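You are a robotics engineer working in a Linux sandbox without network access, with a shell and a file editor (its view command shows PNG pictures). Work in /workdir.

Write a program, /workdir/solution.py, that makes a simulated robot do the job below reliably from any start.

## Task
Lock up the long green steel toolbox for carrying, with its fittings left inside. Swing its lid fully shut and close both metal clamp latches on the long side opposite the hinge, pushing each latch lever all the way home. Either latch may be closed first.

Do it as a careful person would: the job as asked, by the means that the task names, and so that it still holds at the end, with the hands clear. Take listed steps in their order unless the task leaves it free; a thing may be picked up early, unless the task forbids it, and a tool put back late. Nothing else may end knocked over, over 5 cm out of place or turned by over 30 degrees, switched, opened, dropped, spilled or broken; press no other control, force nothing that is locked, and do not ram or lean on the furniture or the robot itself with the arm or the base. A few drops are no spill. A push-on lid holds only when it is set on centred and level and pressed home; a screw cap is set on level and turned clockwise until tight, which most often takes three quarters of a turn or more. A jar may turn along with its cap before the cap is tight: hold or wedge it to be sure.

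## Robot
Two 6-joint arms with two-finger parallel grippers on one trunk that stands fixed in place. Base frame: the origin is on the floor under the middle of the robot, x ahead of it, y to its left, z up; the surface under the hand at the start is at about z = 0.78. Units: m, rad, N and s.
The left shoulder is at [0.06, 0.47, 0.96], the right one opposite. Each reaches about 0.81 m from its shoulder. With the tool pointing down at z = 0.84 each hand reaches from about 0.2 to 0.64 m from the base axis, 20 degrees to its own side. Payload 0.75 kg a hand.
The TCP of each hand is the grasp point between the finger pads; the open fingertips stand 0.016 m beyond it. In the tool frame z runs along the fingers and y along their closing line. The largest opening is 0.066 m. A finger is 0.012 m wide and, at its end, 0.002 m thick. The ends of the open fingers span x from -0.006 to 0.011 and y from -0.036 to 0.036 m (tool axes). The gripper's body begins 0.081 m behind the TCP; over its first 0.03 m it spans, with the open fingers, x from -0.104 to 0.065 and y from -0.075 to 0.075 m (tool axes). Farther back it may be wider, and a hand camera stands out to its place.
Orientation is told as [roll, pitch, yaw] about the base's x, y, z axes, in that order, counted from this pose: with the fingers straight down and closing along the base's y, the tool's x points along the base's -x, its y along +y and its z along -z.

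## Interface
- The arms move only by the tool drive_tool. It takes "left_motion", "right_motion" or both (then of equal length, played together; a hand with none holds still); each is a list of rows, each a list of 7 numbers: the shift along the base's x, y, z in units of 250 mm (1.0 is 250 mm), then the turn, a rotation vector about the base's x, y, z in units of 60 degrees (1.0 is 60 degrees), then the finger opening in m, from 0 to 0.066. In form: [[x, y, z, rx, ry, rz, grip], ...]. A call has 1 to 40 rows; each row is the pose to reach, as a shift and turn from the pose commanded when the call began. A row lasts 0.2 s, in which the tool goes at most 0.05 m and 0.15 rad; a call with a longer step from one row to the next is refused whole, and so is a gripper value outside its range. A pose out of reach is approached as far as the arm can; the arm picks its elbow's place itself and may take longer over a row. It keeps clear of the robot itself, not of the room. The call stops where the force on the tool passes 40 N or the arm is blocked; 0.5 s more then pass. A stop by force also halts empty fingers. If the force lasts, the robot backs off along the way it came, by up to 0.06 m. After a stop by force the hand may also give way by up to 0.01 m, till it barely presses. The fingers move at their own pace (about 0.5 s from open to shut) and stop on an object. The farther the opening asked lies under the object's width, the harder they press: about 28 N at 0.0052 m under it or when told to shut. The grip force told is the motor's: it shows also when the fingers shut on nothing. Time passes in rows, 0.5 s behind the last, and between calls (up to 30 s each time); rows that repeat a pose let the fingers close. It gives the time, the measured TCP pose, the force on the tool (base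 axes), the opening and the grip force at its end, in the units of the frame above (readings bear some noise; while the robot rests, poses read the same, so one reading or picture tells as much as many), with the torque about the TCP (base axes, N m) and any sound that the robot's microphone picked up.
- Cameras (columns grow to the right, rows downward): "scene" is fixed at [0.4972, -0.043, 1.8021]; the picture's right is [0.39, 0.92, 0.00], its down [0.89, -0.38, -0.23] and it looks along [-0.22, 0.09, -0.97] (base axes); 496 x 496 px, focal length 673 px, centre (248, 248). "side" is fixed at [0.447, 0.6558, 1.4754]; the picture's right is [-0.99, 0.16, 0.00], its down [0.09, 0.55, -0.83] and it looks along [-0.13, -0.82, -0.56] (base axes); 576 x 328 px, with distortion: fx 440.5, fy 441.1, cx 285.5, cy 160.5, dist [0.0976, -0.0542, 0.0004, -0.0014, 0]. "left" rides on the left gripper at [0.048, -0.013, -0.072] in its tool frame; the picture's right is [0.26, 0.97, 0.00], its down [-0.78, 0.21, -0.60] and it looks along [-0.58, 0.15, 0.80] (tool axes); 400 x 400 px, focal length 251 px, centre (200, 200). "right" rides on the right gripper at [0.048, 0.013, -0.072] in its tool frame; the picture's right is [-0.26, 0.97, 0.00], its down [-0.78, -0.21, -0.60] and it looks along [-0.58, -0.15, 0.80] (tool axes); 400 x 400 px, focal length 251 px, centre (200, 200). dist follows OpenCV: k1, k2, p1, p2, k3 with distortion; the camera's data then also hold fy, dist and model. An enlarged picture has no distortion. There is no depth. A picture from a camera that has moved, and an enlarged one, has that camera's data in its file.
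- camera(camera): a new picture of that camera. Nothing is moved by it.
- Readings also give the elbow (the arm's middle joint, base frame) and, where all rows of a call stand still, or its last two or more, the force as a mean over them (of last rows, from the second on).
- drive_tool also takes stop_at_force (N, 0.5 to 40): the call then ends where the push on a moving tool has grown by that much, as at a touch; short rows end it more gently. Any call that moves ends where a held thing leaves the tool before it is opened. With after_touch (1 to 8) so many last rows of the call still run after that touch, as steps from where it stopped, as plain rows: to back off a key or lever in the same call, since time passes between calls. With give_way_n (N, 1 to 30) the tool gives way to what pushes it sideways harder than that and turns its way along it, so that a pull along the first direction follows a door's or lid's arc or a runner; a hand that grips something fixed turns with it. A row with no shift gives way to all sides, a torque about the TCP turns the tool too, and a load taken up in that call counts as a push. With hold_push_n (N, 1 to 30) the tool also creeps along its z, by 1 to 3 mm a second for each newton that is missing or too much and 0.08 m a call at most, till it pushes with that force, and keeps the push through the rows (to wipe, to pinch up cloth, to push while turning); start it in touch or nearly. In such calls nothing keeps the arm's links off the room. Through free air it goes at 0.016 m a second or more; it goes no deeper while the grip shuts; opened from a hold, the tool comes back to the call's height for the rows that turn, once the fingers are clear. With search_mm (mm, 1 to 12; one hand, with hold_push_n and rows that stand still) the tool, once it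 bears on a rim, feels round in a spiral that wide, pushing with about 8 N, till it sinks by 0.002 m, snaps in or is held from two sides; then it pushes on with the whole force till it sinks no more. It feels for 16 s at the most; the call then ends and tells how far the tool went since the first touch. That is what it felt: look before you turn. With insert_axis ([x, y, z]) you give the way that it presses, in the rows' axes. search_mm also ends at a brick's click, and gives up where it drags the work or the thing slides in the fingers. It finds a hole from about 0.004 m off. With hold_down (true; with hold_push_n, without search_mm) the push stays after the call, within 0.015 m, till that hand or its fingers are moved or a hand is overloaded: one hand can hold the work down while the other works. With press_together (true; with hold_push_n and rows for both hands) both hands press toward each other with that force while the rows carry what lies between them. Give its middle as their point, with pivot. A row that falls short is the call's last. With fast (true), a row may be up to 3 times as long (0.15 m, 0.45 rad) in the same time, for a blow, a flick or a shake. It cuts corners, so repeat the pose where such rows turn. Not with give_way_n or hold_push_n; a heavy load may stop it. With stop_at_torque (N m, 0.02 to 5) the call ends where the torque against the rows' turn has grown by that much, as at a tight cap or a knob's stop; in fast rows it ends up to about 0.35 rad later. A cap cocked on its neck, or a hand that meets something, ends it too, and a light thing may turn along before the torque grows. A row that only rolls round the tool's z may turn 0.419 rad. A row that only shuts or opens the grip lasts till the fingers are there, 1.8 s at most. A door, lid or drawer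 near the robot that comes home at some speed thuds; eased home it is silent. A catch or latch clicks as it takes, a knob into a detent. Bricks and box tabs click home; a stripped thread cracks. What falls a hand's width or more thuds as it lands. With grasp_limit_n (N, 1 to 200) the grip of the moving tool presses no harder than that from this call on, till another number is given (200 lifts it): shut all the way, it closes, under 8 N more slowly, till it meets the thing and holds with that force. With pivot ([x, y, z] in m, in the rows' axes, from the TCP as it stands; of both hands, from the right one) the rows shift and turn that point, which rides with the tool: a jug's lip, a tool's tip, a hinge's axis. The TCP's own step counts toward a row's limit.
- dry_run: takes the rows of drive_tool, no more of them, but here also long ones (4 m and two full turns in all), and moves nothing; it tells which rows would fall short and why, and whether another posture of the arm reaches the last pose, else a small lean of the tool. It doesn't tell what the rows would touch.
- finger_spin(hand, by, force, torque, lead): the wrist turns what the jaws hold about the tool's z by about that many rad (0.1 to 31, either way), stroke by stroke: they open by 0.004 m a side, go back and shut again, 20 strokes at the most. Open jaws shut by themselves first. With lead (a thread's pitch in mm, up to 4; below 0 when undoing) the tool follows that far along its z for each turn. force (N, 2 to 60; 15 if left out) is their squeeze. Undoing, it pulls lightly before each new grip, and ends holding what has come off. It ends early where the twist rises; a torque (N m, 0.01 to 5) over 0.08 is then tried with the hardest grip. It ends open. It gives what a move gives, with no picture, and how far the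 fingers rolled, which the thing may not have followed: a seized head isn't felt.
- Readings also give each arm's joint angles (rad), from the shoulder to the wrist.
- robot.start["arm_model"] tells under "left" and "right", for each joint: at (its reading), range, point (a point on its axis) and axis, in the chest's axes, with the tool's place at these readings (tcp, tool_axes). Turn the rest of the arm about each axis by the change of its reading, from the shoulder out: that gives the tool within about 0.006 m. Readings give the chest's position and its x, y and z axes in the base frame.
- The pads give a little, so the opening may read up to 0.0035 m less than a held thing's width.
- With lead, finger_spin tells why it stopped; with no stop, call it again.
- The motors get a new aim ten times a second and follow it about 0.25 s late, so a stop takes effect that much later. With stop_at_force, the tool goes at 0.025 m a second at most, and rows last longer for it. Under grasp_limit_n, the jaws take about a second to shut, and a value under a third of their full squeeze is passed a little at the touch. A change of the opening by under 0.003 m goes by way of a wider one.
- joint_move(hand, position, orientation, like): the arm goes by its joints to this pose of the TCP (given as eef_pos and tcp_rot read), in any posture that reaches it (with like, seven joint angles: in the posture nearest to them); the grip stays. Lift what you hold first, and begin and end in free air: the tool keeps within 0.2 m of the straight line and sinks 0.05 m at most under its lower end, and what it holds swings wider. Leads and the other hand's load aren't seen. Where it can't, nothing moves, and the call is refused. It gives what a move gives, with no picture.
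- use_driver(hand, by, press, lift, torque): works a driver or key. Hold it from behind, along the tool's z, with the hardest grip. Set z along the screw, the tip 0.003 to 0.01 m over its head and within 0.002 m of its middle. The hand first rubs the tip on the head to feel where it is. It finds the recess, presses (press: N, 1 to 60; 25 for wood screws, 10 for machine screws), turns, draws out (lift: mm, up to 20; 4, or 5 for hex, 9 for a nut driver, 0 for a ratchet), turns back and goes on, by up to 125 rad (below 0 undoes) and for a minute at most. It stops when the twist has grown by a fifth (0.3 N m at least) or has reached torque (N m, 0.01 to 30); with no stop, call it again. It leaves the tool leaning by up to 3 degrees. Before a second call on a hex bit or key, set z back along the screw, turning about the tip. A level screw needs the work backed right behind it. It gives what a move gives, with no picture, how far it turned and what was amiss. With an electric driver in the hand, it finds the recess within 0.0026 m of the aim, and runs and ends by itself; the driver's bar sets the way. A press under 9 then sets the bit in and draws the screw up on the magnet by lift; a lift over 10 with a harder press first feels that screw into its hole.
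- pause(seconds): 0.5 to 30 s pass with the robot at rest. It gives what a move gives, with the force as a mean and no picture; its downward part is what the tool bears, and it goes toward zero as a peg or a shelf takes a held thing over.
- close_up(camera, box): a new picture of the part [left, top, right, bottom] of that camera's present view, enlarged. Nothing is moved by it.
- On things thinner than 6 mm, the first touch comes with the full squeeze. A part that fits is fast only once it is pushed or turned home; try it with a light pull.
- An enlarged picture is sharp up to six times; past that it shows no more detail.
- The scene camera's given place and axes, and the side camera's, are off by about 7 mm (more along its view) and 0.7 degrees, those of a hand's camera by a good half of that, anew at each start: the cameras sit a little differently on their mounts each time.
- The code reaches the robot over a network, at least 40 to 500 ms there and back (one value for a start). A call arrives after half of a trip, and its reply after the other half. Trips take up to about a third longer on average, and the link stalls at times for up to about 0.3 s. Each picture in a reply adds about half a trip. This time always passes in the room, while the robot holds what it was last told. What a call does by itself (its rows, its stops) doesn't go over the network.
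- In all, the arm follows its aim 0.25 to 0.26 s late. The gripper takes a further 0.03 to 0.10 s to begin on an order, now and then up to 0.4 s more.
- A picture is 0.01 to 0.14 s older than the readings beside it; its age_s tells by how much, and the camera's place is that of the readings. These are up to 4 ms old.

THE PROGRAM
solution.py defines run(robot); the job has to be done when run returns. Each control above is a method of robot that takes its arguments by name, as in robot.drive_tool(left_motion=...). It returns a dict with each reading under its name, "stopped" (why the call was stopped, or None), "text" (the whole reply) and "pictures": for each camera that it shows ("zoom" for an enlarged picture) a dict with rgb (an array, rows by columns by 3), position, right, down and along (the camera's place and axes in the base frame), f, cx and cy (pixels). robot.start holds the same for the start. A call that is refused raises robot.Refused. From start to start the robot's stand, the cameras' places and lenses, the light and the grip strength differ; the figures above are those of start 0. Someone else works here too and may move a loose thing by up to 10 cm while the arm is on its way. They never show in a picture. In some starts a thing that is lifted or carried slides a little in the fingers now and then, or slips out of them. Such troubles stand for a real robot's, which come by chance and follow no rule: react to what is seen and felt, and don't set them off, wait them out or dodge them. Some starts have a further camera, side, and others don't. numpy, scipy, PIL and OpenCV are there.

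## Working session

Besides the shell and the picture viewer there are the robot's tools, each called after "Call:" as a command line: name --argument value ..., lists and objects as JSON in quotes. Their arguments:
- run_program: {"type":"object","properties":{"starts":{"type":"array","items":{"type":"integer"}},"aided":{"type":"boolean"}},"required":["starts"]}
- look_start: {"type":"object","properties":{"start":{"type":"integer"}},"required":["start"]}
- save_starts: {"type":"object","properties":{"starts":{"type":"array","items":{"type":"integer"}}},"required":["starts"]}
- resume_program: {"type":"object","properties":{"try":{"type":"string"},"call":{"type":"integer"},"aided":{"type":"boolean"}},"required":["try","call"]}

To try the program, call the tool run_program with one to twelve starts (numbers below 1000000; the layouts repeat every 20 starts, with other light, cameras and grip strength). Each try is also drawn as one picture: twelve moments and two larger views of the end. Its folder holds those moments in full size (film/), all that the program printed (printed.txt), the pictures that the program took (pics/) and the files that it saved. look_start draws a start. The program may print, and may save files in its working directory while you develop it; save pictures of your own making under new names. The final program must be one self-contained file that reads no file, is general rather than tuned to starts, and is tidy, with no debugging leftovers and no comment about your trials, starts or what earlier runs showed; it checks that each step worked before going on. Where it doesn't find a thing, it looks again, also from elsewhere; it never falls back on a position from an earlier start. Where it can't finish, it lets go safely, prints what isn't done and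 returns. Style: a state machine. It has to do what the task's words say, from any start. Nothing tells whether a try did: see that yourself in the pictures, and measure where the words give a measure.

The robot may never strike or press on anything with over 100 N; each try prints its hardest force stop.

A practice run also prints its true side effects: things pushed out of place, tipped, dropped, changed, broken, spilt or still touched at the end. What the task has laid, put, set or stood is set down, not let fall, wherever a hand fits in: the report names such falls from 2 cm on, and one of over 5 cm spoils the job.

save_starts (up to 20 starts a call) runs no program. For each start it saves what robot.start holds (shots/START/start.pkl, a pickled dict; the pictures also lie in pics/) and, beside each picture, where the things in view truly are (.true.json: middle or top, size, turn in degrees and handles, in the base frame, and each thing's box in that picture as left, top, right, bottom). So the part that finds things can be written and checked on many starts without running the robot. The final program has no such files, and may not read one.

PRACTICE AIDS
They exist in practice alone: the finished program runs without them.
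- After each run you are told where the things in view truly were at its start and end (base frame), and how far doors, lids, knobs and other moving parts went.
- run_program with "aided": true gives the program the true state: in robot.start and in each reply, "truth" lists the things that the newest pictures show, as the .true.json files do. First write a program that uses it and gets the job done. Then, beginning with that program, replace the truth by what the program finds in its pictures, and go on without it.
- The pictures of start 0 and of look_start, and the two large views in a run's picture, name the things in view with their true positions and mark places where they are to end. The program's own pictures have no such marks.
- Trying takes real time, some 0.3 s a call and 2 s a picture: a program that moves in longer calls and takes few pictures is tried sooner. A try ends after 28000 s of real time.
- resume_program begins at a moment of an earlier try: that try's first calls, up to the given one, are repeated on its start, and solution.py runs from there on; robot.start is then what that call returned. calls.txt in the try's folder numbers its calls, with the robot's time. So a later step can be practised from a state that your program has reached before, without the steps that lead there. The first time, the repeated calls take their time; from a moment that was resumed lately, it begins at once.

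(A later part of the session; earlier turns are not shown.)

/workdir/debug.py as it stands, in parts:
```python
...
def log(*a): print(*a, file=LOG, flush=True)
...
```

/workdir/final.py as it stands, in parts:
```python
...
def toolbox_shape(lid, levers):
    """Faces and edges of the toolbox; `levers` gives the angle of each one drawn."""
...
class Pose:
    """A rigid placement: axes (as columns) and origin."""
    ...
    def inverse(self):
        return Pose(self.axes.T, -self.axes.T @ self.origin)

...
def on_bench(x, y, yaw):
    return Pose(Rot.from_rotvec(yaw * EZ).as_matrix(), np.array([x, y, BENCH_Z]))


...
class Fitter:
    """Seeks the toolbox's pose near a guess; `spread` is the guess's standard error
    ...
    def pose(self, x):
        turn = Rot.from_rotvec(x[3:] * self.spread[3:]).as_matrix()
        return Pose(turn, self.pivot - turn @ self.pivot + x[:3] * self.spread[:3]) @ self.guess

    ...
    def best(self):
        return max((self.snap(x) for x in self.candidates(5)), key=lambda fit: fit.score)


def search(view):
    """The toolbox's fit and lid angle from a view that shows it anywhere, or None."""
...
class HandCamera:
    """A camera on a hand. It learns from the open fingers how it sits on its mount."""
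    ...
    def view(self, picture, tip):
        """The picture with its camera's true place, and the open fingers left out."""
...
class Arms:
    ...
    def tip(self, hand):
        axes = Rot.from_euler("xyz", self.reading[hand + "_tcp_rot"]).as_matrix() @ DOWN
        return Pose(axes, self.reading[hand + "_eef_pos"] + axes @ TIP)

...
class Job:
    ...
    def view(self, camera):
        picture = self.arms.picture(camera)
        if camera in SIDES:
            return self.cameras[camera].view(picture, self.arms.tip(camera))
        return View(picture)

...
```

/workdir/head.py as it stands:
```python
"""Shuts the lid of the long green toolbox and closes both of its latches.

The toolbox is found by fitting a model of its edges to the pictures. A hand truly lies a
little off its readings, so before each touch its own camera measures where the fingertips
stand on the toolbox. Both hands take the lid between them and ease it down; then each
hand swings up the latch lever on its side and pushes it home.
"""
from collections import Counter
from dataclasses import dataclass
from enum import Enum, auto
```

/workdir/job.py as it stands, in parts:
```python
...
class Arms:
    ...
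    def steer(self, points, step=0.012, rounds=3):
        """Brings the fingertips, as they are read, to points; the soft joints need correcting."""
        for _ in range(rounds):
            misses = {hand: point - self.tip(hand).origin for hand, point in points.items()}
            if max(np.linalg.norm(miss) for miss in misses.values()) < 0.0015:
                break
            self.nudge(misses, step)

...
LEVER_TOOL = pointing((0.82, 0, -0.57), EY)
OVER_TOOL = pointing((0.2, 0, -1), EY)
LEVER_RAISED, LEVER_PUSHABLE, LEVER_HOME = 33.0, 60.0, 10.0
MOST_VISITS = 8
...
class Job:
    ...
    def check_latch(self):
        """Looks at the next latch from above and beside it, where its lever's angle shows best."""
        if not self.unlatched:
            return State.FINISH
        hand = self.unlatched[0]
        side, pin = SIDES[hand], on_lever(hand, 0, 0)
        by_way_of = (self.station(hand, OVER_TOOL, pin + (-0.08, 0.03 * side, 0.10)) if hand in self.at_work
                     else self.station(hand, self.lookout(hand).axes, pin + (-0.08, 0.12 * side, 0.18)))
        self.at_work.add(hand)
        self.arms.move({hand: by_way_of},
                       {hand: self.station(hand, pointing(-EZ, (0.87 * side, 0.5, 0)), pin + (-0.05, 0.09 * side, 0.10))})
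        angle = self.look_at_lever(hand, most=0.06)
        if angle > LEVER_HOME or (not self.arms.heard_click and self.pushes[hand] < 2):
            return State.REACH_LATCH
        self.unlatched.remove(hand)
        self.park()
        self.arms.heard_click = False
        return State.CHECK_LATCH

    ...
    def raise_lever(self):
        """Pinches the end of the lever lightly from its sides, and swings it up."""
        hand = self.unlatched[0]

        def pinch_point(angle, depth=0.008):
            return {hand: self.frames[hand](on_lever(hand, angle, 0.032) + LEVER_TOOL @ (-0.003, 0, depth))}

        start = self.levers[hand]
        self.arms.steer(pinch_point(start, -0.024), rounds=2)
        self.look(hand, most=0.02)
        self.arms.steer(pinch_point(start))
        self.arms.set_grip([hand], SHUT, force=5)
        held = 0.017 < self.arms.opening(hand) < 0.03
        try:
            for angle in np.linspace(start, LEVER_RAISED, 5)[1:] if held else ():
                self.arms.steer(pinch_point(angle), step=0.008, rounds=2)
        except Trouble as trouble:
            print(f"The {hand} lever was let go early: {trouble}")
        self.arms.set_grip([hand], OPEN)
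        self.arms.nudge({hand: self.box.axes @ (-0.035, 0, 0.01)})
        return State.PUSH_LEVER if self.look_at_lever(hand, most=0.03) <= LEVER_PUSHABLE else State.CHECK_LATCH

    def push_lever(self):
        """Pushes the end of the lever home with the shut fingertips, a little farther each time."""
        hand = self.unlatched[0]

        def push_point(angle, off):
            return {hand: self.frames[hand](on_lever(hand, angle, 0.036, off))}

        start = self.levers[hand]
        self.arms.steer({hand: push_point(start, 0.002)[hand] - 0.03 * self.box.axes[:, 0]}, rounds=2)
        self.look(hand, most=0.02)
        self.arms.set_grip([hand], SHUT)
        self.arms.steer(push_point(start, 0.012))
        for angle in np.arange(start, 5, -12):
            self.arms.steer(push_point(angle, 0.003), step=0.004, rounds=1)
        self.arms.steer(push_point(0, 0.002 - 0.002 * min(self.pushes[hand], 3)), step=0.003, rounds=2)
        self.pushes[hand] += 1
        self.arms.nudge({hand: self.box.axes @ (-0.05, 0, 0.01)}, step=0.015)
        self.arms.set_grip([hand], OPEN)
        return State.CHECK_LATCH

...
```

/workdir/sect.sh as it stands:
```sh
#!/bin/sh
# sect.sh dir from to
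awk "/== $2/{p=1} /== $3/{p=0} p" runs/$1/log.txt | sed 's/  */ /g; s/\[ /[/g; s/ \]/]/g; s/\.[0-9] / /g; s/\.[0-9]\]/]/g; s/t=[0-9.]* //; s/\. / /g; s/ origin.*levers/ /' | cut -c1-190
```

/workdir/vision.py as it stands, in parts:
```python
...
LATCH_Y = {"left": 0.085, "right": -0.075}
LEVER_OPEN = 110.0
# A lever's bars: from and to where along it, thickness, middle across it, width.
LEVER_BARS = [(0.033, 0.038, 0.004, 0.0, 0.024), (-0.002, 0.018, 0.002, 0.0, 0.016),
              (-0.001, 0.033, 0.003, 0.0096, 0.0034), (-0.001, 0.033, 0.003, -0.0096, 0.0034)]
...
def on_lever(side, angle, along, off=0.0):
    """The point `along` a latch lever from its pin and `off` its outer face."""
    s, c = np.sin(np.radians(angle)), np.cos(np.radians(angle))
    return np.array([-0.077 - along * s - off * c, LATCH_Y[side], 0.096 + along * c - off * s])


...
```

```bash
cd /workdir && cat t9.py; ls runs/011_start24/pics | head -30; cat runs/011_start24/pics/*left.json | head -40; head -30 runs/011_start24/log.txt | cut -c1-220; cat build.sh
```

```text
from vt import *
import sys
from lib import R0
def show(tag,v,T):
    t=time.time();r=search(v);g=truth_pose(T)
    if r is None: print(tag,'NONE');return
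    f,lid=r;p=levelled(f.pose)
    print(tag,'lid',lid,T['green toolbox lid']['now'],'score %.0f sup %.2f'%(f.score,f.support),((p.origin-g.origin)*1000).round(),'yaw %.1f'%np.degrees(p.yaw-g.yaw),'%.1fs'%(time.time()-t),flush=True)
if sys.argv[1]=='a':
  for s in(4,5,6):
    for e in pickle.load(open(f'runs/008_start{s}/log.pkl','rb')):
        if e['cam']=='scene': show(f"{s} {e['tag']}",View(e['pic']),e['truth'])
else:
  for s in range(0,20,3):
    st=pickle.load(open(f'shots/{s}/start.pkl','rb'))
    J=json.load(open(glob.glob(f'shots/{s}/pics/*scene*.true.json')[0]));J=J if isinstance(J,list) else J.get('things',J)
    T={t['name']:t for t in J}
    for c,p in st['pictures'].items():
        if c in('left','right'):
            A=Rot.from_euler('xyz',st[c+'_tcp_rot']).as_matrix()@R0
            v=HandCamera().view(p,Pose(A,np.array(st[c+'_eef_pos'])+A@[.0035,0,.016]))
        else: v=View(p)
        show(f'{s} {c}',v,T)
000_left.json
000_left.png
000_right.json
000_right.png
000_scene.json
000_scene.png
000_side.json
000_side.png
002_scene.json
002_scene.png
007_left.json
007_left.png
008_right.json
008_right.png
011_left.json
011_left.png
012_right.json
012_right.png
016_left.json
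016_left.png
017_right.json
017_right.png
045_left.json
045_left.png
049_scene.json
049_scene.png
052_left.json
052_left.png
055_left.json
055_left.png
{"position": [0.2344, 0.057, 1.2088], "right": [-0.2541, 0.9671, 0.012], "down": [0.7796, 0.1975, 0.5944], "along": [0.5725, 0.1603, -0.8041], "f": 251.1, "cx": 200.0, "cy": 200.0, "age_s": 0.03}{"position": [0.398, 0.3256, 1.1384], "right": [0.6076, 0.6594, -0.4427], "down": [0.5897, -0.0012, 0.8077], "along": [0.532, -0.7518, -0.3895], "f": 251.1, "cx": 200.0, "cy": 200.0, "age_s": 0.039}{"position": [0.5248, 0.3173, 0.9946], "right": [0.8768, 0.4789, -0.0431], "down": [-0.07, 0.2157, 0.9739], "along": [0.4758, -0.8509, 0.2226], "f": 251.1, "cx": 200.0, "cy": 200.0, "age_s": 0.032}{"position": [0.5542, 0.2701, 0.9675], "right": [0.8735, 0.4837, -0.0561], "down": [-0.0564, 0.2149, 0.975], "along": [0.4836, -0.8485, 0.215], "f": 251.1, "cx": 200.0, "cy": 200.0, "age_s": 0.038}{"position": [0.3545, 0.3058, 0.9599], "right": [0.8498, 0.5235, -0.0604], "down": [-0.0699, 0.2255, 0.9717], "along": [0.5224, -0.8217, 0.2282], "f": 251.1, "cx": 200.0, "cy": 200.0, "age_s": 0.037}{"position": [0.284, 0.1592, 1.073], "right": [0.7057, 0.7083, -0.0208], "down": [0.5768, -0.5571, 0.5974], "along": [0.4115, -0.4335, -0.8017], "f": 251.1, "cx": 200.0, "cy": 200.0, "age_s": 0.019}{"position": [0.1733, 0.0273, 0.9145], "right": [-0.1338, 0.9662, -0.2202], "down": [-0.0463, 0.2159, 0.9753], "along": [0.9899, 0.1407, 0.0159], "f": 251.1, "cx": 200.0, "cy": 200.0, "age_s": 0.038}{"position": [0.228, 0.0391, 0.8774], "right": [-0.1322, 0.9676, -0.2154], "down": [-0.0536, 0.2101, 0.9762], "along": [0.9897, 0.1405, 0.0242], "f": 251.1, "cx": 200.0, "cy": 200.0, "age_s": 0.034}{"position": [0.2188, 0.0378, 0.8836], "right": [-0.1293, 0.979, -0.1573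], "down": [-0.0371, 0.1538, 0.9874], "along": [0.9909, 0.1335, 0.0165], "f": 251.1, "cx": 200.0, "cy": 200.0, "age_s": 0.021}{"position": [0.2905, 0.1768, 1.0548], "right": [0.6972, 0.7167, -0.0129], "down": [0.59, -0.5635, 0.5782], "along": [0.4072, -0.4107, -0.8158], "f": 251.1, "cx": 200.0, "cy": 200.0, "age_s": 0.016}{"position": [0.175, 0.0183, 0.9154], "right": [-0.146, 0.962, -0.2309], "down": [-0.0478, 0.2262, 0.9729], "along": [0.9882, 0.1532, 0.0129], "f": 251.1, "cx": 200.0, "cy": 200.0, "age_s": 0.048}{"position": [0.2266, 0.0372, 0.8996], "right": [-0.1464, 0.9628, -0.2269], "down": [-0.0554, 0.2211, 0.9737], "along": [0.9877, 0.1551, 0.021], "f": 251.1, "cx": 200.0, "cy": 200.0, "age_s": 0.044}{"position": [0.2264, 0.0373, 0.8977], "right": [-0.1335, 0.9756, -0.1743], "down": [-0.036, 0.1709, 0.9846], "along": [0.9904, 0.1378, 0.0123], "f": 251.1, "cx": 200.0, "cy": 200.0, "age_s": 0.024}{"position": [0.2191, 0.0383, 0.9034], "right": [-0.1365, 0.9749, -0.176], "down": [-0.0367, 0.1726, 0.9843], "along": [0.9899, 0.1408, 0.0123], "f": 251.1, "cx": 200.0, "cy": 200.0, "age_s": 0.016}{"position": [0.2891, 0.1783, 1.0544], "right": [0.6927, 0.7211, -0.0143], "down": [0.5958, -0.5609, 0.5748], "along": [0.4064, -0.4067, -0.8182], "f": 251.1, "cx": 200.0, "cy": 200.0, "age_s": 0.025}== survey (call 0) 
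  #1 t=3.1 n=8 l:[ 281.9  299.8 1115.3] lag[ 1.9 -0.2  5.3] g66 r:[ 280.5 -299.  1110.7] lag[0.5 1.  0.7] g66 
  box [452.  -55.2 780. ] 0.1 lid 115.0
== reach_lid (call 2) 
  can_reach left True
  can_reach right True
  #5 t=16.1 n=7 l:[ -4.8 302.9 311.6] lag[-4.8  2.9  1.6] g66 r:[  -6.5 -301.5  312.6] lag[-6.5 -1.5  2.6] g66 
  #6 look left score 196 sup 0.92 change [2.5 4.3 6.6] origin [454.6 -50.9 786.6] rot [-3.   2.  -0.6] levers {} cal 0.72 
  #7 look right score 188 sup 0.91 change [0.3 7.6 5.6] origin [452.3 -47.7 785.6] rot [-0.6 -1.2  1.6] levers {} cal 0.74 
  #8 t=23.7 n=7 l:[118.6 277.9 223.1] lag[-3.2  0.8  7.8] g66 r:[ 117.7 -278.2  218.7] lag[-4.  -1.2  3.3] g66 
  #9 look left score 87 sup 0.81 change [6.8 4.4 2.2] origin [461.4 -46.5 788.8] rot [-2.9 -0.1 -0. ] levers {} cal 0.72 
  #10 look right score 74 sup 0.76 change [-1.4 -1.5 -4.4] origin [451.  -49.2 781.2] rot [-2.1 -2.4  0.2] levers {} cal 0.74 
  #11 t=30.0 n=6 l:[139.2 230.  186.9] lag[-5.8  3.8 -0.7] g66 r:[ 140.  -228.6  191.4] lag[-5.7 -2.8 -0.6] g66 
  #12 t=30.8 n=1 l:[142.1 226.6 193.1] lag[-5.4  3.5 -2.9] g66 r:[ 141.9 -227.   193.8] lag[-5.5 -2.8 -2.1] g66 
  #13 look left score 81 sup 0.94 change [-1.4  1.1  0.4] origin [460.  -45.5 789.2] rot [-2.5  0.2  0.5] levers {} cal 0.72 
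  #14 look right score 78 sup 0.87 change [-1.5 -1.8 -0. ] origin [449.5 -51.  781.2] rot [-2.1 -2.3 -0. ] levers {} cal 0.74 
  #15 t=35.0 n=1 l:[145.  225.2 194.5] lag[-3.9  3.2 -1.1] g0 r:[ 144.3 -224.9  194.7] lag[-4.6 -2.5 -1.2] g0 
  #16 t=36.2 n=3 l:[140.8 195.5 195.6] lag[-4.9  3.7 -0.8] g0 r:[ 141.5 -195.3  193.8] lag[-4.9 -2.8 -2.8] g0 
  #17 t=37.0 n=1 l:[142.1 194.5 194.7] lag[-4.6  3.2 -1.5] g0 r:[ 142.2 -195.2  194.6] lag[-4.5 -3.  -3.5] g0 
== hold_lid (call 17) 
  #18 t=38.1 n=3 l:[143.6 191.5 195.5] lag[-3.1  6.2 -0.7] g0 r:[ 142.1 -189.1  194.4] lag[-4.6 -2.9 -3.7] g0 
  #19 t=40.1 n=7 l:[144.7 191.5 194. ] lag[ 10.3  20.2 -11. ] g0 r:[ 142.1 -189.3  192.3] lag[  7.7 -17.1 -14.7] g0 
== lower_lid (call 19) 
  #20 t=41.5 n=4 l:[120.3 191.3 206.1] lag[ 12.2  20.  -16.2] g0 r:[ 117.3 -189.4  204.5] lag[  8.5 -17.2 -19.2] g0 
  #21 t=42.8 n=4 l:[ 97.3 190.9 214.8] lag[ 13.1  19.6 -19.4] g0 r:[  94.9 -189.5  213.2] lag[  8.4 -17.3 -21.4] g0 
  #22 t=44.2 n=4 l:[ 74.5 191.  218.3] lag[ 13.8  19.8 -22. ] g0 r:[  73.1 -189.2  216.4] lag[  8.3 -17.  -23. ] g0 
  #23 t=45.4 n=3 l:[ 51.6 191.1 217.1] lag[ 14.3  19.8 -19.8] g0 r:[  51.4 -189.   215. ] lag[  8.5 -16.8 -20.2] g0 
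  #24 t=46.5 n=3 l:[ 29.4 191.2 211.1] lag[ 14.3  19.9 -17.1] g0 r:[  29.6 -188.9  208.6] lag[  8.3 -16.7 -17.2] g0 
  #25 t=47.9 n=4 l:[  9.1 191.7 200.4] lag[ 14.1  20.4 -14.2] g0 r:[  10.6 -188.9  197.7] lag[  8.4 -16.7 -14.4] g0 
  #26 t=49.3 n=4 l:[ -8.1 192.  185.1] lag[ 14.   20.7 -11.7] g0 r:[  -6.6 -189.1  182.2] lag[  8.  -16.9 -12.3] g0 
#!/bin/sh
# ./build.sh [debug]
cat head.py > final.py; sed 's/^from dataclasses import dataclass$//' vision.py | sed '1,/^import cv2/{/^import cv2/!d}' >> final.py; cat job.py >> final.py
if [ -n "$1" ]; then cat final.py debug.py $2 > solution.py; else cp final.py solution.py; fi
python3 -m py_compile solution.py && wc -l solution.py
```

```bash
cd /workdir && cat > t10.py <<'EOF'
# offline: what do the hand looks make of a toolbox that was moved after the survey?
import sys, json, glob, re, importlib.util, numpy as np
from PIL import Image
sp=importlib.util.spec_from_file_location('F','final.py');F=importlib.util.module_from_spec(sp);sp.loader.exec_module(F)
from scipy.spatial.transform import Rotation as Rot
def load(p):
    d=json.load(open(p));d['rgb']=np.array(Image.open(p[:-5]+'.png').convert('RGB'));return d
def tip_of(pic,hand):
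    s=1 if hand=='left' else -1
    C=np.array([[.26*s,.97,0],[-.78,.21*s,-.6],[-.58,.15*s,.8]]).T;C=Rot.from_matrix(C).as_matrix()
    W=Rot.from_matrix(np.array([pic['right'],pic['down'],pic['along']]).T).as_matrix();A=W@C.T
    return F.Pose(A,np.array(pic['position'])-A@[.048,-.013*s,-.072]+A@F.TIP)
rng=np.random.default_rng(int(sys.argv[2]) if len(sys.argv)>2 else 0)
for run in sorted(glob.glob('runs/'+sys.argv[1])):
    m=re.search(r'box \[ *([-\d.]+) +([-\d.]+) +[-\d.]+ *\] ([-\d.]+)',open(run+'/log.txt').read());x,y,yaw=map(float,m.groups())
    box=F.on_bench(x/1000,y/1000,np.radians(yaw));out=[]
    for hand in F.SIDES:
        pics=sorted(glob.glob(f'{run}/pics/*_{hand}.json'));p0=load(pics[0]);cam=F.HandCamera(p0,tip_of(p0,hand))
        pic=load(pics[1]);tip=tip_of(pic,hand);v=cam.view(pic,tip);shape=F.toolbox_shape(115,{})
        def fit(g):
            for w in(1,1.7):
                f=F.Fitter(v,shape,g,tip.origin,w*F.HAND_SPREAD).best()
                if f.sound:break
            return f
        ref=fit(box);rt=ref.pose.inverse(tip.origin)
        for k in range(6):
            a=rng.uniform(0,2*np.pi);d=rng.uniform(.03,.1);off=d*np.array([np.cos(a),np.sin(a),0])
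            g=F.Pose(box.axes,box.origin+off);f=fit(g)
            o=tip.origin-box.axes@f.pose.inverse(tip.origin);acc=f.sound and np.linalg.norm(o-g.origin)<.06
            err=np.linalg.norm(f.pose.inverse(tip.origin)-rt)
            out.append('.' if not acc else 'ok' if err<.008 else f'BAD({hand[0]} off{(off[:2]*1000).round()} err{err*1000:.0f} {f.score:.0f}/{f.support:.2f} ref {ref.score:.0f}/{ref.support:.2f})')
    print(run,*out,flush=True)
EOF
./build.sh >/dev/null; time python3 t10.py '011_*'
```

```text
runs/011_start20 . ok BAD(l off[ 36. -87.] err57 84/0.65 ref 178/0.90) . . ok ok . . ok ok .
runs/011_start21 ok . . ok . ok . ok ok ok . .
runs/011_start22 . ok ok ok . ok ok . . . ok .
runs/011_start23 . . . ok . . . . . . . .
runs/011_start24 . . ok BAD(l off[ 30. -90.] err60 85/0.63 ref 192/0.92) . . . ok ok . ok ok
runs/011_start25 ok . ok ok ok ok . ok . ok . ok
runs/011_start26 . . . ok . . ok ok . . ok .
runs/011_start27 . . ok . . . ok . ok . . .
real	4m44.610s
user	4m36.834s
sys	0m1.816s
```

```bash
cd /workdir && cp job.py job_v1.py && cp final.py final_v1.py && python3 - <<'EOF'
s=open('job.py').read()
s=s.replace("LEVER_RAISED, LEVER_PUSHABLE, LEVER_HOME = 33.0, 60.0, 10.0","LEVER_RAISED, LEVER_PUSHABLE, LEVER_HOME = 50.0, 70.0, 10.0")
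s=s.replace("""        def pinch_point(angle, depth=0.008):
            return {hand: self.frames[hand](on_lever(hand, angle, 0.032) + LEVER_TOOL @ (-0.003, 0, depth))}
""","""        def pinch_point(angle, depth=0.011):
            return {hand: self.frames[hand](on_lever(hand, angle, CROSSBAR) + LEVER_TOOL @ (-0.008, 0, depth))}
""")
s=s.replace("pinch_point(start, -0.024)","pinch_point(start, -0.021)")
s=s.replace("on_lever(hand, angle, 0.036, off)","on_lever(hand, angle, CROSSBAR, off)")
open('job.py','w').write(s)
s=open('vision.py').read()
s=s.replace("LEVER_OPEN = 110.0\n","LEVER_OPEN = 110.0\nCROSSBAR = 0.0355               # from a lever's pin to the bar at its end\n")
open('vision.py','w').write(s)
EOF
./build.sh debug
```

```text
882 solution.py
```

Call:
run_program --starts '[22,23,24,25]' --aided true

```text
start 22: the program ran to its end; ended at 296 s after 112 calls; force stops 0; side effects: none; picture: runs/012_start22/film.png
truly, at the start (base frame, m): green toolbox lid middle [0.586, 0.0, 0.942], turned to 115.0 degrees (shut 0.0, open 115.0); front green toolbox latch middle [0.356, -0.075, 0.87], turned to 110.0 degrees (shut 0.0, open 110.0); rear green toolbox latch middle [0.356, 0.085, 0.87], turned to 110.0 degrees (shut 0.0, open 110.0); toilet flapper middle [0.45, 0.14, 0.799], turned -1.0 degrees; thread tape spool middle [0.431, 0.075, 0.791], turned -1.0 degrees; compression nut middle [0.429, -0.09, 0.792], turned 19.0 degrees; hip-roof toolbox middle [0.45, 0.0, 0.836], turned 0.0 degrees; compression nut middle [0.47, -0.14, 0.792], turned -1.0 degrees; thread tape spool middle [0.468, 0.02, 0.791], turned -1.0 degrees; compression nut middle [0.47, -0.04, 0.792], turned 39.0 degrees
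truly, at the end (base frame, m): green toolbox lid middle [0.448, -0.003, 0.929], turned to -0.0 degrees (shut 0.0, open 115.0); front green toolbox latch middle [0.373, -0.079, 0.894], turned to 0.1 degrees (shut 0.0, open 110.0); rear green toolbox latch middle [0.37, 0.081, 0.894], turned to 0.0 degrees (shut 0.0, open 110.0); green toolbox handle middle [0.478, -0.003, 0.956], turned to 180.0 degrees (shut 0.0, open 180.0); toilet flapper middle [0.446, 0.137, 0.799], turned 1.0 degrees; compression nut middle [0.43, -0.093, 0.792], turned 21.0 degrees; thread tape spool middle [0.429, 0.072, 0.791], turned 1.0 degrees
truly, parts that move: green toolbox lid turns from 0 (shut) to 115 (open) degrees: 115 at the start, -0 to 115 on the way, -0 at the end; front green toolbox latch turns from 0 (shut) to 110 (open) degrees: 110 at the start, 0.1 to 110 on the way, 0.1 at the end; rear green toolbox latch turns from 0 (shut) to 110 (open) degrees: 110 at the start, 0 to 110 on the way, 0 at the end; inner red case latch turns from 0 (shut) to 110 (open) degrees: 0 at the start, 0 to 0 on the way, 0 at the end; bit case lid turns from 0 (shut) to 100 (open) degrees: -0 at the start, -0 to -0 on the way, -0 at the end; red case lid turns from 0 (shut) to 100 (open) degrees: -0 at the start, -0 to -0 on the way, -0 at the end; outer red case latch turns from 0 (shut) to 110 (open) degrees: 0 at the start, 0 to 0 on the way, 0 at the end; carton end flap turns from -70 (shut) to 40 (open) degrees: -0.1 at the start, -0.1 to -0.1 on the way, -0.1 at the end
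Done: the lid is shut and both latches are closed.

start 23: the program ran to its end; ended at 314 s after 113 calls; force stops 0; side effects: none; picture: runs/012_start23/film.png
truly, at the start (base frame, m): green toolbox lid middle [0.586, 0.05, 0.942], turned to 115.0 degrees (shut 0.0, open 115.0); front green toolbox latch middle [0.356, -0.025, 0.87], turned to 110.0 degrees (shut 0.0, open 110.0); rear green toolbox latch middle [0.356, 0.135, 0.87], turned to 110.0 degrees (shut 0.0, open 110.0); thread tape spool middle [0.431, 0.125, 0.791], turned -1.0 degrees; hip-roof toolbox middle [0.45, 0.05, 0.836], turned 0.0 degrees; toilet flapper middle [0.45, 0.19, 0.799], turned -1.0 degrees; compression nut middle [0.429, -0.04, 0.792], turned 19.0 degrees; thread tape spool middle [0.468, 0.07, 0.791], turned -1.0 degrees; compression nut middle [0.47, -0.09, 0.792], turned -1.0 degrees; compression nut middle [0.47, 0.01, 0.792], turned 39.0 degrees
truly, at the end (base frame, m): green toolbox lid middle [0.446, 0.051, 0.929], turned to -0.0 degrees (shut 0.0, open 115.0); front green toolbox latch middle [0.371, -0.026, 0.894], turned to 0.1 degrees (shut 0.0, open 110.0); rear green toolbox latch middle [0.368, 0.134, 0.894], turned to 0.0 degrees (shut 0.0, open 110.0); green toolbox handle middle [0.476, 0.05, 0.956], turned to 180.0 degrees (shut 0.0, open 180.0); toilet flapper middle [0.444, 0.191, 0.799], turned 0.0 degrees; thread tape spool middle [0.427, 0.125, 0.791], turned 0.0 degrees; hip-roof toolbox middle [0.447, 0.051, 0.836], turned 1.0 degrees; compression nut middle [0.469, -0.089, 0.792], turned 0.0 degrees; thread tape spool middle [0.464, 0.071, 0.791], turned 0.0 degrees; bit case latch middle [0.592, -0.411, 0.825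], turned to -0.0 degrees (shut 0.0, open 100.0)
truly, parts that move: green toolbox lid turns from 0 (shut) to 115 (open) degrees: 115 at the start, -0 to 115 on the way, -0 at the end; front green toolbox latch turns from 0 (shut) to 110 (open) degrees: 110 at the start, 0.1 to 110 on the way, 0.1 at the end; rear green toolbox latch turns from 0 (shut) to 110 (open) degrees: 110 at the start, 0 to 110 on the way, 0 at the end; inner red case latch turns from 0 (shut) to 110 (open) degrees: 0 at the start, 0 to 0 on the way, 0 at the end; bit case latch turns from 0 (shut) to 100 (open) degrees: -0 at the start, -0 to -0 on the way, -0 at the end; bit case lid turns from 0 (shut) to 100 (open) degrees: -0 at the start, -0 to -0 on the way, -0 at the end; red case lid turns from 0 (shut) to 100 (open) degrees: -0 at the start, -0 to -0 on the way, -0 at the end; carton bottom flap turns from -100 (shut) to 30 (open) degrees: 0.1 at the start, 0.1 to 0.1 on the way, 0.1 at the end
The left lever was let go early: stopped in row 2 (left hand): the held thing left the tool; the commanded pose is now the measured one
Done: the lid is shut and both latches are closed.

start 24: the program ran to its end; ended at 318 s after 130 calls; force stops 0; side effects: none; picture: runs/012_start24/film.png
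truly, at the start (base frame, m): green toolbox lid middle [0.586, -0.05, 0.942], turned to 115.0 degrees (shut 0.0, open 115.0); front green toolbox latch middle [0.356, -0.125, 0.87], turned to 110.0 degrees (shut 0.0, open 110.0); rear green toolbox latch middle [0.356, 0.035, 0.87], turned to 110.0 degrees (shut 0.0, open 110.0); compression nut middle [0.429, -0.14, 0.792], turned 19.0 degrees; hip-roof toolbox middle [0.45, -0.05, 0.836], turned 0.0 degrees; thread tape spool middle [0.431, 0.025, 0.791], turned -1.0 degrees; compression nut middle [0.47, -0.19, 0.792], turned -1.0 degrees; toilet flapper middle [0.45, 0.09, 0.799], turned -1.0 degrees; compression nut middle [0.47, -0.09, 0.792], turned 39.0 degrees; thread tape spool middle [0.468, -0.03, 0.791], turned -1.0 degrees
truly, at the end (base frame, m): green toolbox lid middle [0.447, -0.051, 0.929], turned to -0.0 degrees (shut 0.0, open 115.0); front green toolbox latch middle [0.37, -0.126, 0.894], turned to 0.1 degrees (shut 0.0, open 110.0); rear green toolbox latch middle [0.371, 0.034, 0.894], turned to 0.0 degrees (shut 0.0, open 110.0); green toolbox handle middle [0.477, -0.052, 0.956], turned to 180.0 degrees (shut 0.0, open 180.0); compression nut middle [0.467, -0.192, 0.792], turned -1.0 degrees; compression nut middle [0.427, -0.142, 0.792], turned 19.0 degrees; toilet flapper middle [0.448, 0.089, 0.799], turned -1.0 degrees; hip-roof toolbox middle [0.447, -0.051, 0.836], turned 0.0 degrees; compression nut middle [0.467, -0.092, 0.792], turned 39.0 degrees
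truly, parts that move: green toolbox lid turns from 0 (shut) to 115 (open) degrees: 115 at the start, -0 to 115 on the way, -0 at the end; front green toolbox latch turns from 0 (shut) to 110 (open) degrees: 110 at the start, 0.1 to 110 on the way, 0.1 at the end; rear green toolbox latch turns from 0 (shut) to 110 (open) degrees: 110 at the start, -0 to 110 on the way, 0 at the end; inner red case latch turns from 0 (shut) to 110 (open) degrees: 0 at the start, 0 to 0 on the way, 0 at the end; bit case lid turns from 0 (shut) to 100 (open) degrees: -0 at the start, -0 to -0 on the way, -0 at the end; red case lid turns from 0 (shut) to 100 (open) degrees: -0 at the start, -0 to -0 on the way, -0 at the end; carton end flap turns from -70 (shut) to 40 (open) degrees: -0.1 at the start, -0.1 to -0.1 on the way, -0.1 at the end; carton bottom flap turns from -100 (shut) to 30 (open) degrees: 0.1 at the start, 0.1 to 0.1 on the way, 0.1 at the end
The left lever was let go early: stopped in row 1 (left hand): the held thing left the tool; the commanded pose is now the measured one
Done: the lid is shut and both latches are closed.

start 25: the program ran to its end; ended at 295 s after 114 calls; force stops 0; side effects: none; picture: runs/012_start25/film.png
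truly, at the start (base frame, m): green toolbox lid middle [0.586, 0.0, 0.942], turned to 115.0 degrees (shut 0.0, open 115.0); front green toolbox latch middle [0.356, -0.075, 0.87], turned to 110.0 degrees (shut 0.0, open 110.0); rear green toolbox latch middle [0.356, 0.085, 0.87], turned to 110.0 degrees (shut 0.0, open 110.0); compression nut middle [0.429, -0.09, 0.792], turned 19.0 degrees; hip-roof toolbox middle [0.45, 0.0, 0.836], turned 0.0 degrees; thread tape spool middle [0.431, 0.075, 0.791], turned -1.0 degrees; toilet flapper middle [0.45, 0.14, 0.799], turned -1.0 degrees; compression nut middle [0.47, -0.14, 0.792], turned -1.0 degrees; compression nut middle [0.47, -0.04, 0.792], turned 39.0 degrees; thread tape spool middle [0.468, 0.02, 0.791], turned -1.0 degrees
truly, at the end (base frame, m): green toolbox lid middle [0.447, 0.001, 0.929], turned to -0.0 degrees (shut 0.0, open 115.0); front green toolbox latch middle [0.369, -0.072, 0.894], turned to 0.1 degrees (shut 0.0, open 110.0); rear green toolbox latch middle [0.372, 0.088, 0.894], turned to 0.0 degrees (shut 0.0, open 110.0); green toolbox handle middle [0.476, 0.0, 0.956], turned to 180.0 degrees (shut 0.0, open 180.0); toilet flapper middle [0.449, 0.141, 0.799], turned -2.0 degrees; compression nut middle [0.465, -0.139, 0.792], turned -2.0 degrees; compression nut middle [0.425, -0.089, 0.792], turned 18.0 degrees; thread tape spool middle [0.43, 0.077, 0.791], turned -2.0 degrees
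truly, parts that move: green toolbox lid turns from 0 (shut) to 115 (open) degrees: 115 at the start, -0 to 115 on the way, -0 at the end; front green toolbox latch turns from 0 (shut) to 110 (open) degrees: 110 at the start, 0.1 to 110 on the way, 0.1 at the end; rear green toolbox latch turns from 0 (shut) to 110 (open) degrees: 110 at the start, 0 to 110 on the way, 0 at the end; inner red case latch turns from 0 (shut) to 110 (open) degrees: 0 at the start, 0 to 0 on the way, 0 at the end; bit case latch turns from 0 (shut) to 100 (open) degrees: -0 at the start, -0 to -0 on the way, -0 at the end; bit case lid turns from 0 (shut) to 100 (open) degrees: -0 at the start, -0 to -0 on the way, -0 at the end; red case lid turns from 0 (shut) to 100 (open) degrees: -0 at the start, -0 to -0 on the way, -0 at the end; carton end flap turns from -70 (shut) to 40 (open) degrees: -0.1 at the start, -0.1 to -0.1 on the way, -0.1 at the end
Done: the lid is shut and both latches are closed.
```

```bash
cd /workdir && python3 summ.py 012 | cut -c1-260; for r in 012_start23 012_start24; do echo "--- $r"; ./sect.sh $r raise_lever check_latch | sed 's/box=.*//; s/lid=[^ ]* //' | head -32| cut -c1-120; done
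```

```text
012_start22: S Rl H Lo Cl S C R U P C C R U P C C F | min score 79 sup 0.78 maxchg 22 | lev l110/110 l35/38 l0/0 r110/110 r35/35 r0/0 | ajar ['98/0.82>79'] | boxmax [3. 3.] end [-1. -3.] yaw 1 tilt 0 | ['P:click', 'P:click']
012_start23: S Rl H Lo Cl S C R U P C C R U P C C F | min score 78 sup 0.76 maxchg 17 | lev l110/110 l35/28 l0/0 r105/110 r50/48 r0/0 | ajar ['97/0.81>60'] | boxmax [5. 4.] end [-3.  1.] yaw 1 tilt 0 | ['P:click', 'P:click']
012_start24: S Rl H Lo Cl S C R U P C R P C C R U P C C F | min score 73 sup 0.75 maxchg 23 | lev l110/110 l10/19 l10/11 l10/11 l0/0 r110/110 r40/41 r0/0 | ajar ['106/0.77>67'] | boxmax [9. 2.] end [-3. -1.] yaw 1 tilt 0 | ['P:click', 'P:click']
012_start25: S Rl H Lo Cl S C R U P C C R U P C C F | min score 75 sup 0.75 maxchg 15 | lev l110/110 l40/39 l0/0 r110/110 r30/30 r0/0 | ajar ['108/0.83>80'] | boxmax [4. 2.] end [-3.  1.] yaw 1 tilt 0 | ['P:click', 'P:click']
--- 012_start23
== raise_lever (call 44) L=110 R=110 
 #45 n=5 l:[-123 84 102] lag[-2 1 5] g66 L=110 R=110 
 #46 look left score 153 sup 0.82 change [0 0 1]  {'left': 110.0} cal 0.78 L=110 R=110 
 #47 n=3 l:[-97 89 82] lag[-3 6 3] g66 L=110 R=110 
 #48 n=1 l:[-95 84 83] lag[-2 5 2] g66 L=110 R=110 
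 #49 n=1 l:[-95 84 83] lag[-1 5 2] g24 L=110 R=110 
 #50 n=2 l:[-97 84 83] lag[0 5 -7] g24 L=106 R=110 
 #51 n=2 l:[-100 84 91] lag[-1 5 -8] g23 L=90 R=110 
 #52 n=2 l:[-100 84 101] lag[-3 5 -9] g23 L=73 R=110 
 #53 n=1 l:[-100 84 102] lag[-6 4 -9] g23 L=70 R=110 
 #54 n=2 l:[-95 84 110] lag[-5 4 -10] g22 L=51 R=110 
 #55 n=2 l:[-88 88 118] lag[-3 8 -10] g14 L=29 R=110 
 #56 n=1 l:[-89 87 118.] lag[-0 -1 -0] g66 L=27 R=110 
 #57 n=2 l:[-123 85 121.] lag[-0 -3 -7] g66 L=27 R=110 
 #58 look left score 133 sup 0.82 change [-0 -4 -0]  {'left': 35.0} cal 0.78 L=27 R=110 
== push_lever (call 58) L=27 R=110 
 #59 n=1 l:[-129 88 123] lag[-1 0 -7] g66 L=27 R=110 
 #60 n=1 l:[-129 85 126] lag[-1 0 -5] g66 L=27 R=110 
 #61 look left score 132 sup 0.82 change [-1 0 -0]  {'left': 35.0} cal 0.78 L=27 R=110 
 #62 n=1 l:[-128 83 128] lag[-1 -1 -3] g0 L=27 R=110 
 #63 n=2 l:[-109 85 125.] lag[-3 -1 3] g0 L=27 R=110 
 #64 n=1 l:[-106 84 118] lag[-3 -1 3] g0 L=27 R=110 
 #65 n=3 l:[-99 85 119] lag[-3 -0 -0] g0 L=27 R=110 
 #66 n=3 l:[-92 84 122] lag[-2 -0 -5] g0 L=27 R=110 
 #67 n=3 l:[-87 85 125] lag[-3 -0 -10] g0 L=23 R=110 
 !! ['heard: click']
 #68 n=4 l:[-79 85 129] lag[-3 -0 -12.] g0 L=0 R=110 
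 #69 n=1 l:[-78 84 131] lag[-3 -1 -12] g0 L=0 R=110 
 #70 n=4 l:[-124 80 145] lag[1 -4 -7] g0 L=0 R=110 
 #71 n=1 l:[-125 81 146] lag[0 -4 -7] g66 L=0 R=110 
== raise_lever (call 79) L=0 R=110 
 #80 n=5 r:[-126 -77 105] lag[-3 -5 5] g66 L=0 R=110 
--- 012_start24
== raise_lever (call 43) L=110 R=110 
 #44 n=6 l:[-125 85 102] lag[-4 2 7] g66 L=110 R=110 
 #45 n=1 l:[-122 86 101] lag[-3 4 6] g66 L=110 R=110 
 #46 look left score 165 sup 0.87 change [0 -0 2]  {'left': 110.0} cal 0.77 L=110 R=110 
 #47 n=3 l:[-98 88 81] lag[-5 7 4] g66 L=110 R=110 
 #48 n=1 l:[-96 83 83] lag[-4 6 3] g66 L=110 R=110 
 #49 n=1 l:[-95 84 82] lag[-3 6 2] g23 L=110 R=110 
 #50 n=2 l:[-95 84 82] lag[-0 6 -7] g23 L=109 R=110 
 #51 n=2 l:[-99 84 89] lag[-1 5 -11] g23 L=94 R=110 
 #52 n=2 l:[-100 84 99] lag[-3 4 -14.] g23 L=75 R=110 
 #53 n=1 l:[-99 84 102] lag[-4 4 -14.] g23 L=70 R=110 
 #54 n=2 l:[-98 84 109] lag[-7 4 -16] g24 L=57 R=110 
 #55 n=1 l:[-97 85 110] lag[-9 4 -17] g24 L=54 R=110 
 #56 n=2 l:[-91 87 113] lag[-10 6 -22] g22 L=43 R=110 
 #57 n=1 l:[-86 86 124] lag[-6 7 -17.] g12 L=18 R=110 
 #58 n=1 l:[-86 85 124] lag[-0 -0 -0.] g66 L=18 R=110 
 #59 n=2 l:[-120 84 123] lag[1 -2 -11] g66 L=18 R=110 
 #60 look left score 177 sup 0.81 change [-3 3 -4]  {'left': 10.0} cal 0.77 L=18 R=110 
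== push_lever (call 60) L=18 R=110 
 #61 n=1 l:[-117 83 131] lag[-1 -3 -10] g66 L=18 R=110 
 #62 n=1 l:[-115 86 131] lag[-1 -2 -9] g66 L=18 R=110 
 #63 look left score 159 sup 0.80 change [0 -0 0]  {'left': 10.0} cal 0.77 L=18 R=110 
 #64 n=1 l:[-114 86 130] lag[-0 -1 -10] g0 L=18 R=110 
 #65 n=2 l:[-96 88 133] lag[-2 2 -5] g0 L=18 R=110 
 #66 n=1 l:[-94 84 135] lag[-2 1 0] g0 L=18 R=110 
 #67 n=1 l:[-93 83 130] lag[-1 0 2] g0 L=18 R=110 
 #68 n=2 l:[-86 85 129] lag[-1 1 1] g0 L=18 R=110 
 #69 n=3 l:[-80 85 131.] lag[-2 1 0] g0 L=14 R=110 
 #70 n=1 l:[-78 85 131] lag[-2 1 0] g0 L=12 R=110 
 #71 n=4 l:[-124 81 131] lag[1 -2 -8] g0 L=10 R=110 
 #72 n=1 l:[-125 81 132.] lag[0 -2 -8] g66 L=10 R=110 
== raise_lever (call 96) L=0 R=110 
```

```bash
cd /workdir && grep -E "^==|click" runs/012_start24/log.txt | cut -c1-120; ./sect.sh 012_start24 reach_latch finish | sed -n '36,62p' | cut -c1-150
```

```text
== survey (call 0) 
== reach_lid (call 2) lid=115.0 L=110.0 R=110.0 box=[0.45, -0.05, 0.836],0.0,0
== hold_lid (call 17) lid=115.0 L=110.0 R=110.0 box=[0.45, -0.05, 0.836],0.0,0
== lower_lid (call 19) lid=115.0 L=110.0 R=110.0 box=[0.45, -0.05, 0.836],0.0,0
== check_lid (call 33) lid=-0.0 L=110.0 R=110.0 box=[0.445, -0.052, 0.836],0.0,0
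== survey (call 36) lid=-0.0 L=110.0 R=110.0 box=[0.445, -0.052, 0.836],0.0,0
== check_latch (call 39) lid=-0.0 L=110.0 R=110.0 box=[0.445, -0.052, 0.836],0.0,0
== reach_latch (call 41) lid=-0.0 L=110.0 R=110.0 box=[0.445, -0.052, 0.836],0.0,0
== raise_lever (call 43) lid=-0.0 L=110.0 R=110.0 box=[0.445, -0.052, 0.836],0.0,0
== push_lever (call 60) lid=-0.0 L=18.8 R=110.0 box=[0.447, -0.051, 0.836],0.0,0
== check_latch (call 72) lid=-0.0 L=10.7 R=110.0 box=[0.447, -0.051, 0.836],0.0,0
== reach_latch (call 74) lid=-0.0 L=10.7 R=110.0 box=[0.447, -0.051, 0.836],0.0,0
== push_lever (call 76) lid=-0.0 L=10.7 R=110.0 box=[0.447, -0.051, 0.836],0.0,0
    !! ['heard: click']
== check_latch (call 88) lid=-0.0 L=0.0 R=110.0 box=[0.447, -0.051, 0.836],0.0,0
== check_latch (call 92) lid=-0.0 L=0.0 R=110.0 box=[0.447, -0.051, 0.836],0.0,0
== reach_latch (call 94) lid=-0.0 L=0.0 R=110.0 box=[0.447, -0.051, 0.836],0.0,0
== raise_lever (call 96) lid=-0.0 L=0.0 R=110.0 box=[0.447, -0.051, 0.836],0.0,0
== push_lever (call 112) lid=-0.0 L=0.0 R=41.1 box=[0.447, -0.051, 0.836],0.0,0
    !! ['heard: click']
== check_latch (call 125) lid=-0.0 L=0.0 R=0.1 box=[0.447, -0.051, 0.836],0.0,0
== check_latch (call 129) lid=-0.0 L=0.0 R=0.1 box=[0.447, -0.051, 0.836],0.0,0
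== finish (call 129) lid=-0.0 L=0.0 R=0.1 box=[0.447, -0.051, 0.836],0.0,0
 #73 n=17 l:[-128 173 189] lag[-1 -1 -6] g66 lid=-0 L=10 R=110 box=[0.447, -0.051, 0.836],0.0,0
 #74 look left score 189 sup 0.84 change [-7 -15 9.]  {'left': 10.0} cal 0.77 lid=-0 L=10 R=110 box=[0.447, -0.051, 0.836],0.0,0
== reach_latch (call 74) lid=-0 L=10 R=110 box=[0.447, -0.051, 0.836],0.0,0
 #75 n=17 l:[-161 82 126] lag[0 -3 5] g66 lid=-0 L=10 R=110 box=[0.447, -0.051, 0.836],0.0,0
 #76 look left score 187 sup 0.85 change [11 15 -9]  {'left': 10.0} cal 0.77 lid=-0 L=10 R=110 box=[0.447, -0.051, 0.836],0.0,0
== push_lever (call 76) lid=-0 L=10 R=110 box=[0.447, -0.051, 0.836],0.0,0
 #77 n=6 l:[-116 86 123] lag[-1 -1 -1] g66 lid=-0 L=10 R=110 box=[0.447, -0.051, 0.836],0.0,0
 #78 n=1 l:[-115 87 123] lag[-1 0 -8] g66 lid=-0 L=10 R=110 box=[0.447, -0.051, 0.836],0.0,0
 #79 look left score 181 sup 0.91 change [-0 -1 3]  {'left': 10.0} cal 0.77 lid=-0 L=10 R=110 box=[0.447, -0.051, 0.836],0.0,0
 #80 n=1 l:[-115 88 121.] lag[-2 0 -7] g0 lid=-0 L=10 R=110 box=[0.447, -0.051, 0.836],0.0,0
 #81 n=2 l:[-94 86 130] lag[-1 2 -6] g0 lid=-0 L=10 R=110 box=[0.447, -0.051, 0.836],0.0,0
 #82 n=1 l:[-94 85 131] lag[-0 2 -3] g0 lid=-0 L=10 R=110 box=[0.447, -0.051, 0.836],0.0,0
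 #83 n=1 l:[-94 85 131] lag[0 2 -0] g0 lid=-0 L=10 R=110 box=[0.447, -0.051, 0.836],0.0,0
 #84 n=3 l:[-88 83 131] lag[-2 1 0] g0 lid=-0 L=10 R=110 box=[0.447, -0.051, 0.836],0.0,0
 !! ['heard: click']
 #85 n=4 l:[-78 83 131] lag[-3 0 1] g0 lid=-0 L=-0 R=110 box=[0.447, -0.051, 0.836],0.0,0
 #86 n=1 l:[-78 82 132.] lag[-4 -2 1] g0 lid=-0 L=-0 R=110 box=[0.447, -0.051, 0.836],0.0,0
 #87 n=4 l:[-122 83 130] lag[1 -1 -9] g0 lid=-0 L=0 R=110 box=[0.447, -0.051, 0.836],0.0,0
 #88 n=1 l:[-122 84 130] lag[0 -0 -9] g66 lid=-0 L=0 R=110 box=[0.447, -0.051, 0.836],0.0,0
== check_latch (call 88) lid=-0 L=0 R=110 box=[0.447, -0.051, 0.836],0.0,0
 #89 n=17 l:[-128 173 190] lag[-1 -1 -5] g66 lid=-0 L=0 R=110 box=[0.447, -0.051, 0.836],0.0,0
 #90 look left score 183 sup 0.84 change [-10 -14 6]  {'left': 0.0} cal 0.77 lid=-0 L=0 R=110 box=[0.447, -0.051, 0.836],0.0,0
 #91 n=5 l:[-132 182 300.] lag[4 -4 -10] g66 lid=-0 L=0 R=110 box=[0.447, -0.051, 0.836],0.0,0
 #92 n=6 l:[-159 339 333] lag[4 -6 2] g66 r:[-173 -242 333] lag[-1 -0 3] g66 lid=-0 L=0 R=110 box=[0.447, -0.051, 0.836],0.0,0
== check_latch (call 92) lid=-0 L=0 R=110 box=[0.447, -0.051, 0.836],0.0,0
 #93 n=7 r:[-128 -167 204] lag[-1 -2 8] g66 lid=-0 L=0 R=110 box=[0.447, -0.051, 0.836],0.0,0
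 #94 look right score 174 sup 0.79 change [-9 12 0]  {'left': 0.0, 'right': 110.0} cal 0.77 lid=-0 L=0 R=110 box=[0.447, -0.051, 0.836],0.0,0
```

```bash
cd /workdir && python3 - <<'EOF'
s=open('job.py').read()
s=s.replace("LEVER_RAISED, LEVER_PUSHABLE, LEVER_HOME = 50.0, 70.0, 10.0","LEVER_RAISED, LEVER_PUSHABLE, LEVER_HOME = 64.0, 70.0, 5.0")
s=s.replace("np.linspace(start, LEVER_RAISED, 5)[1:]","np.linspace(start, LEVER_RAISED, 4)[1:]")
s=s.replace("""            return {hand: self.frames[hand](on_lever(hand, angle, CROSSBAR, off))}
""","""            return {hand: self.frames[hand](on_lever(hand, angle, 0.033, off) + LEVER_TOOL @ (-0.0045, 0, 0))}
""")
s=s.replace("""        self.arms.steer(push_point(start, 0.012))
        for angle in np.arange(start, 5, -12):
            self.arms.steer(push_point(angle, 0.003), step=0.004, rounds=1)
        self.arms.steer(push_point(0, 0.002 - 0.002 * min(self.pushes[hand], 3)), step=0.003, rounds=2)
""","""        self.arms.steer(push_point(start, 0.014))
        for angle in np.arange(start, 5, -12):
            self.arms.steer(push_point(angle, 0.004), step=0.004, rounds=1)
        self.arms.steer(push_point(0, 0.001 - 0.002 * min(self.pushes[hand], 3)), step=0.003, rounds=2)
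""")
s=s.replace("""        if angle > LEVER_HOME or (not self.arms.heard_click and self.pushes[hand] < 2):
""","""        if angle > LEVER_HOME or (not self.arms.heard_click and self.pushes[hand] < 3):
""")
open('job.py','w').write(s)
EOF
./build.sh debug
```

```text
882 solution.py
```

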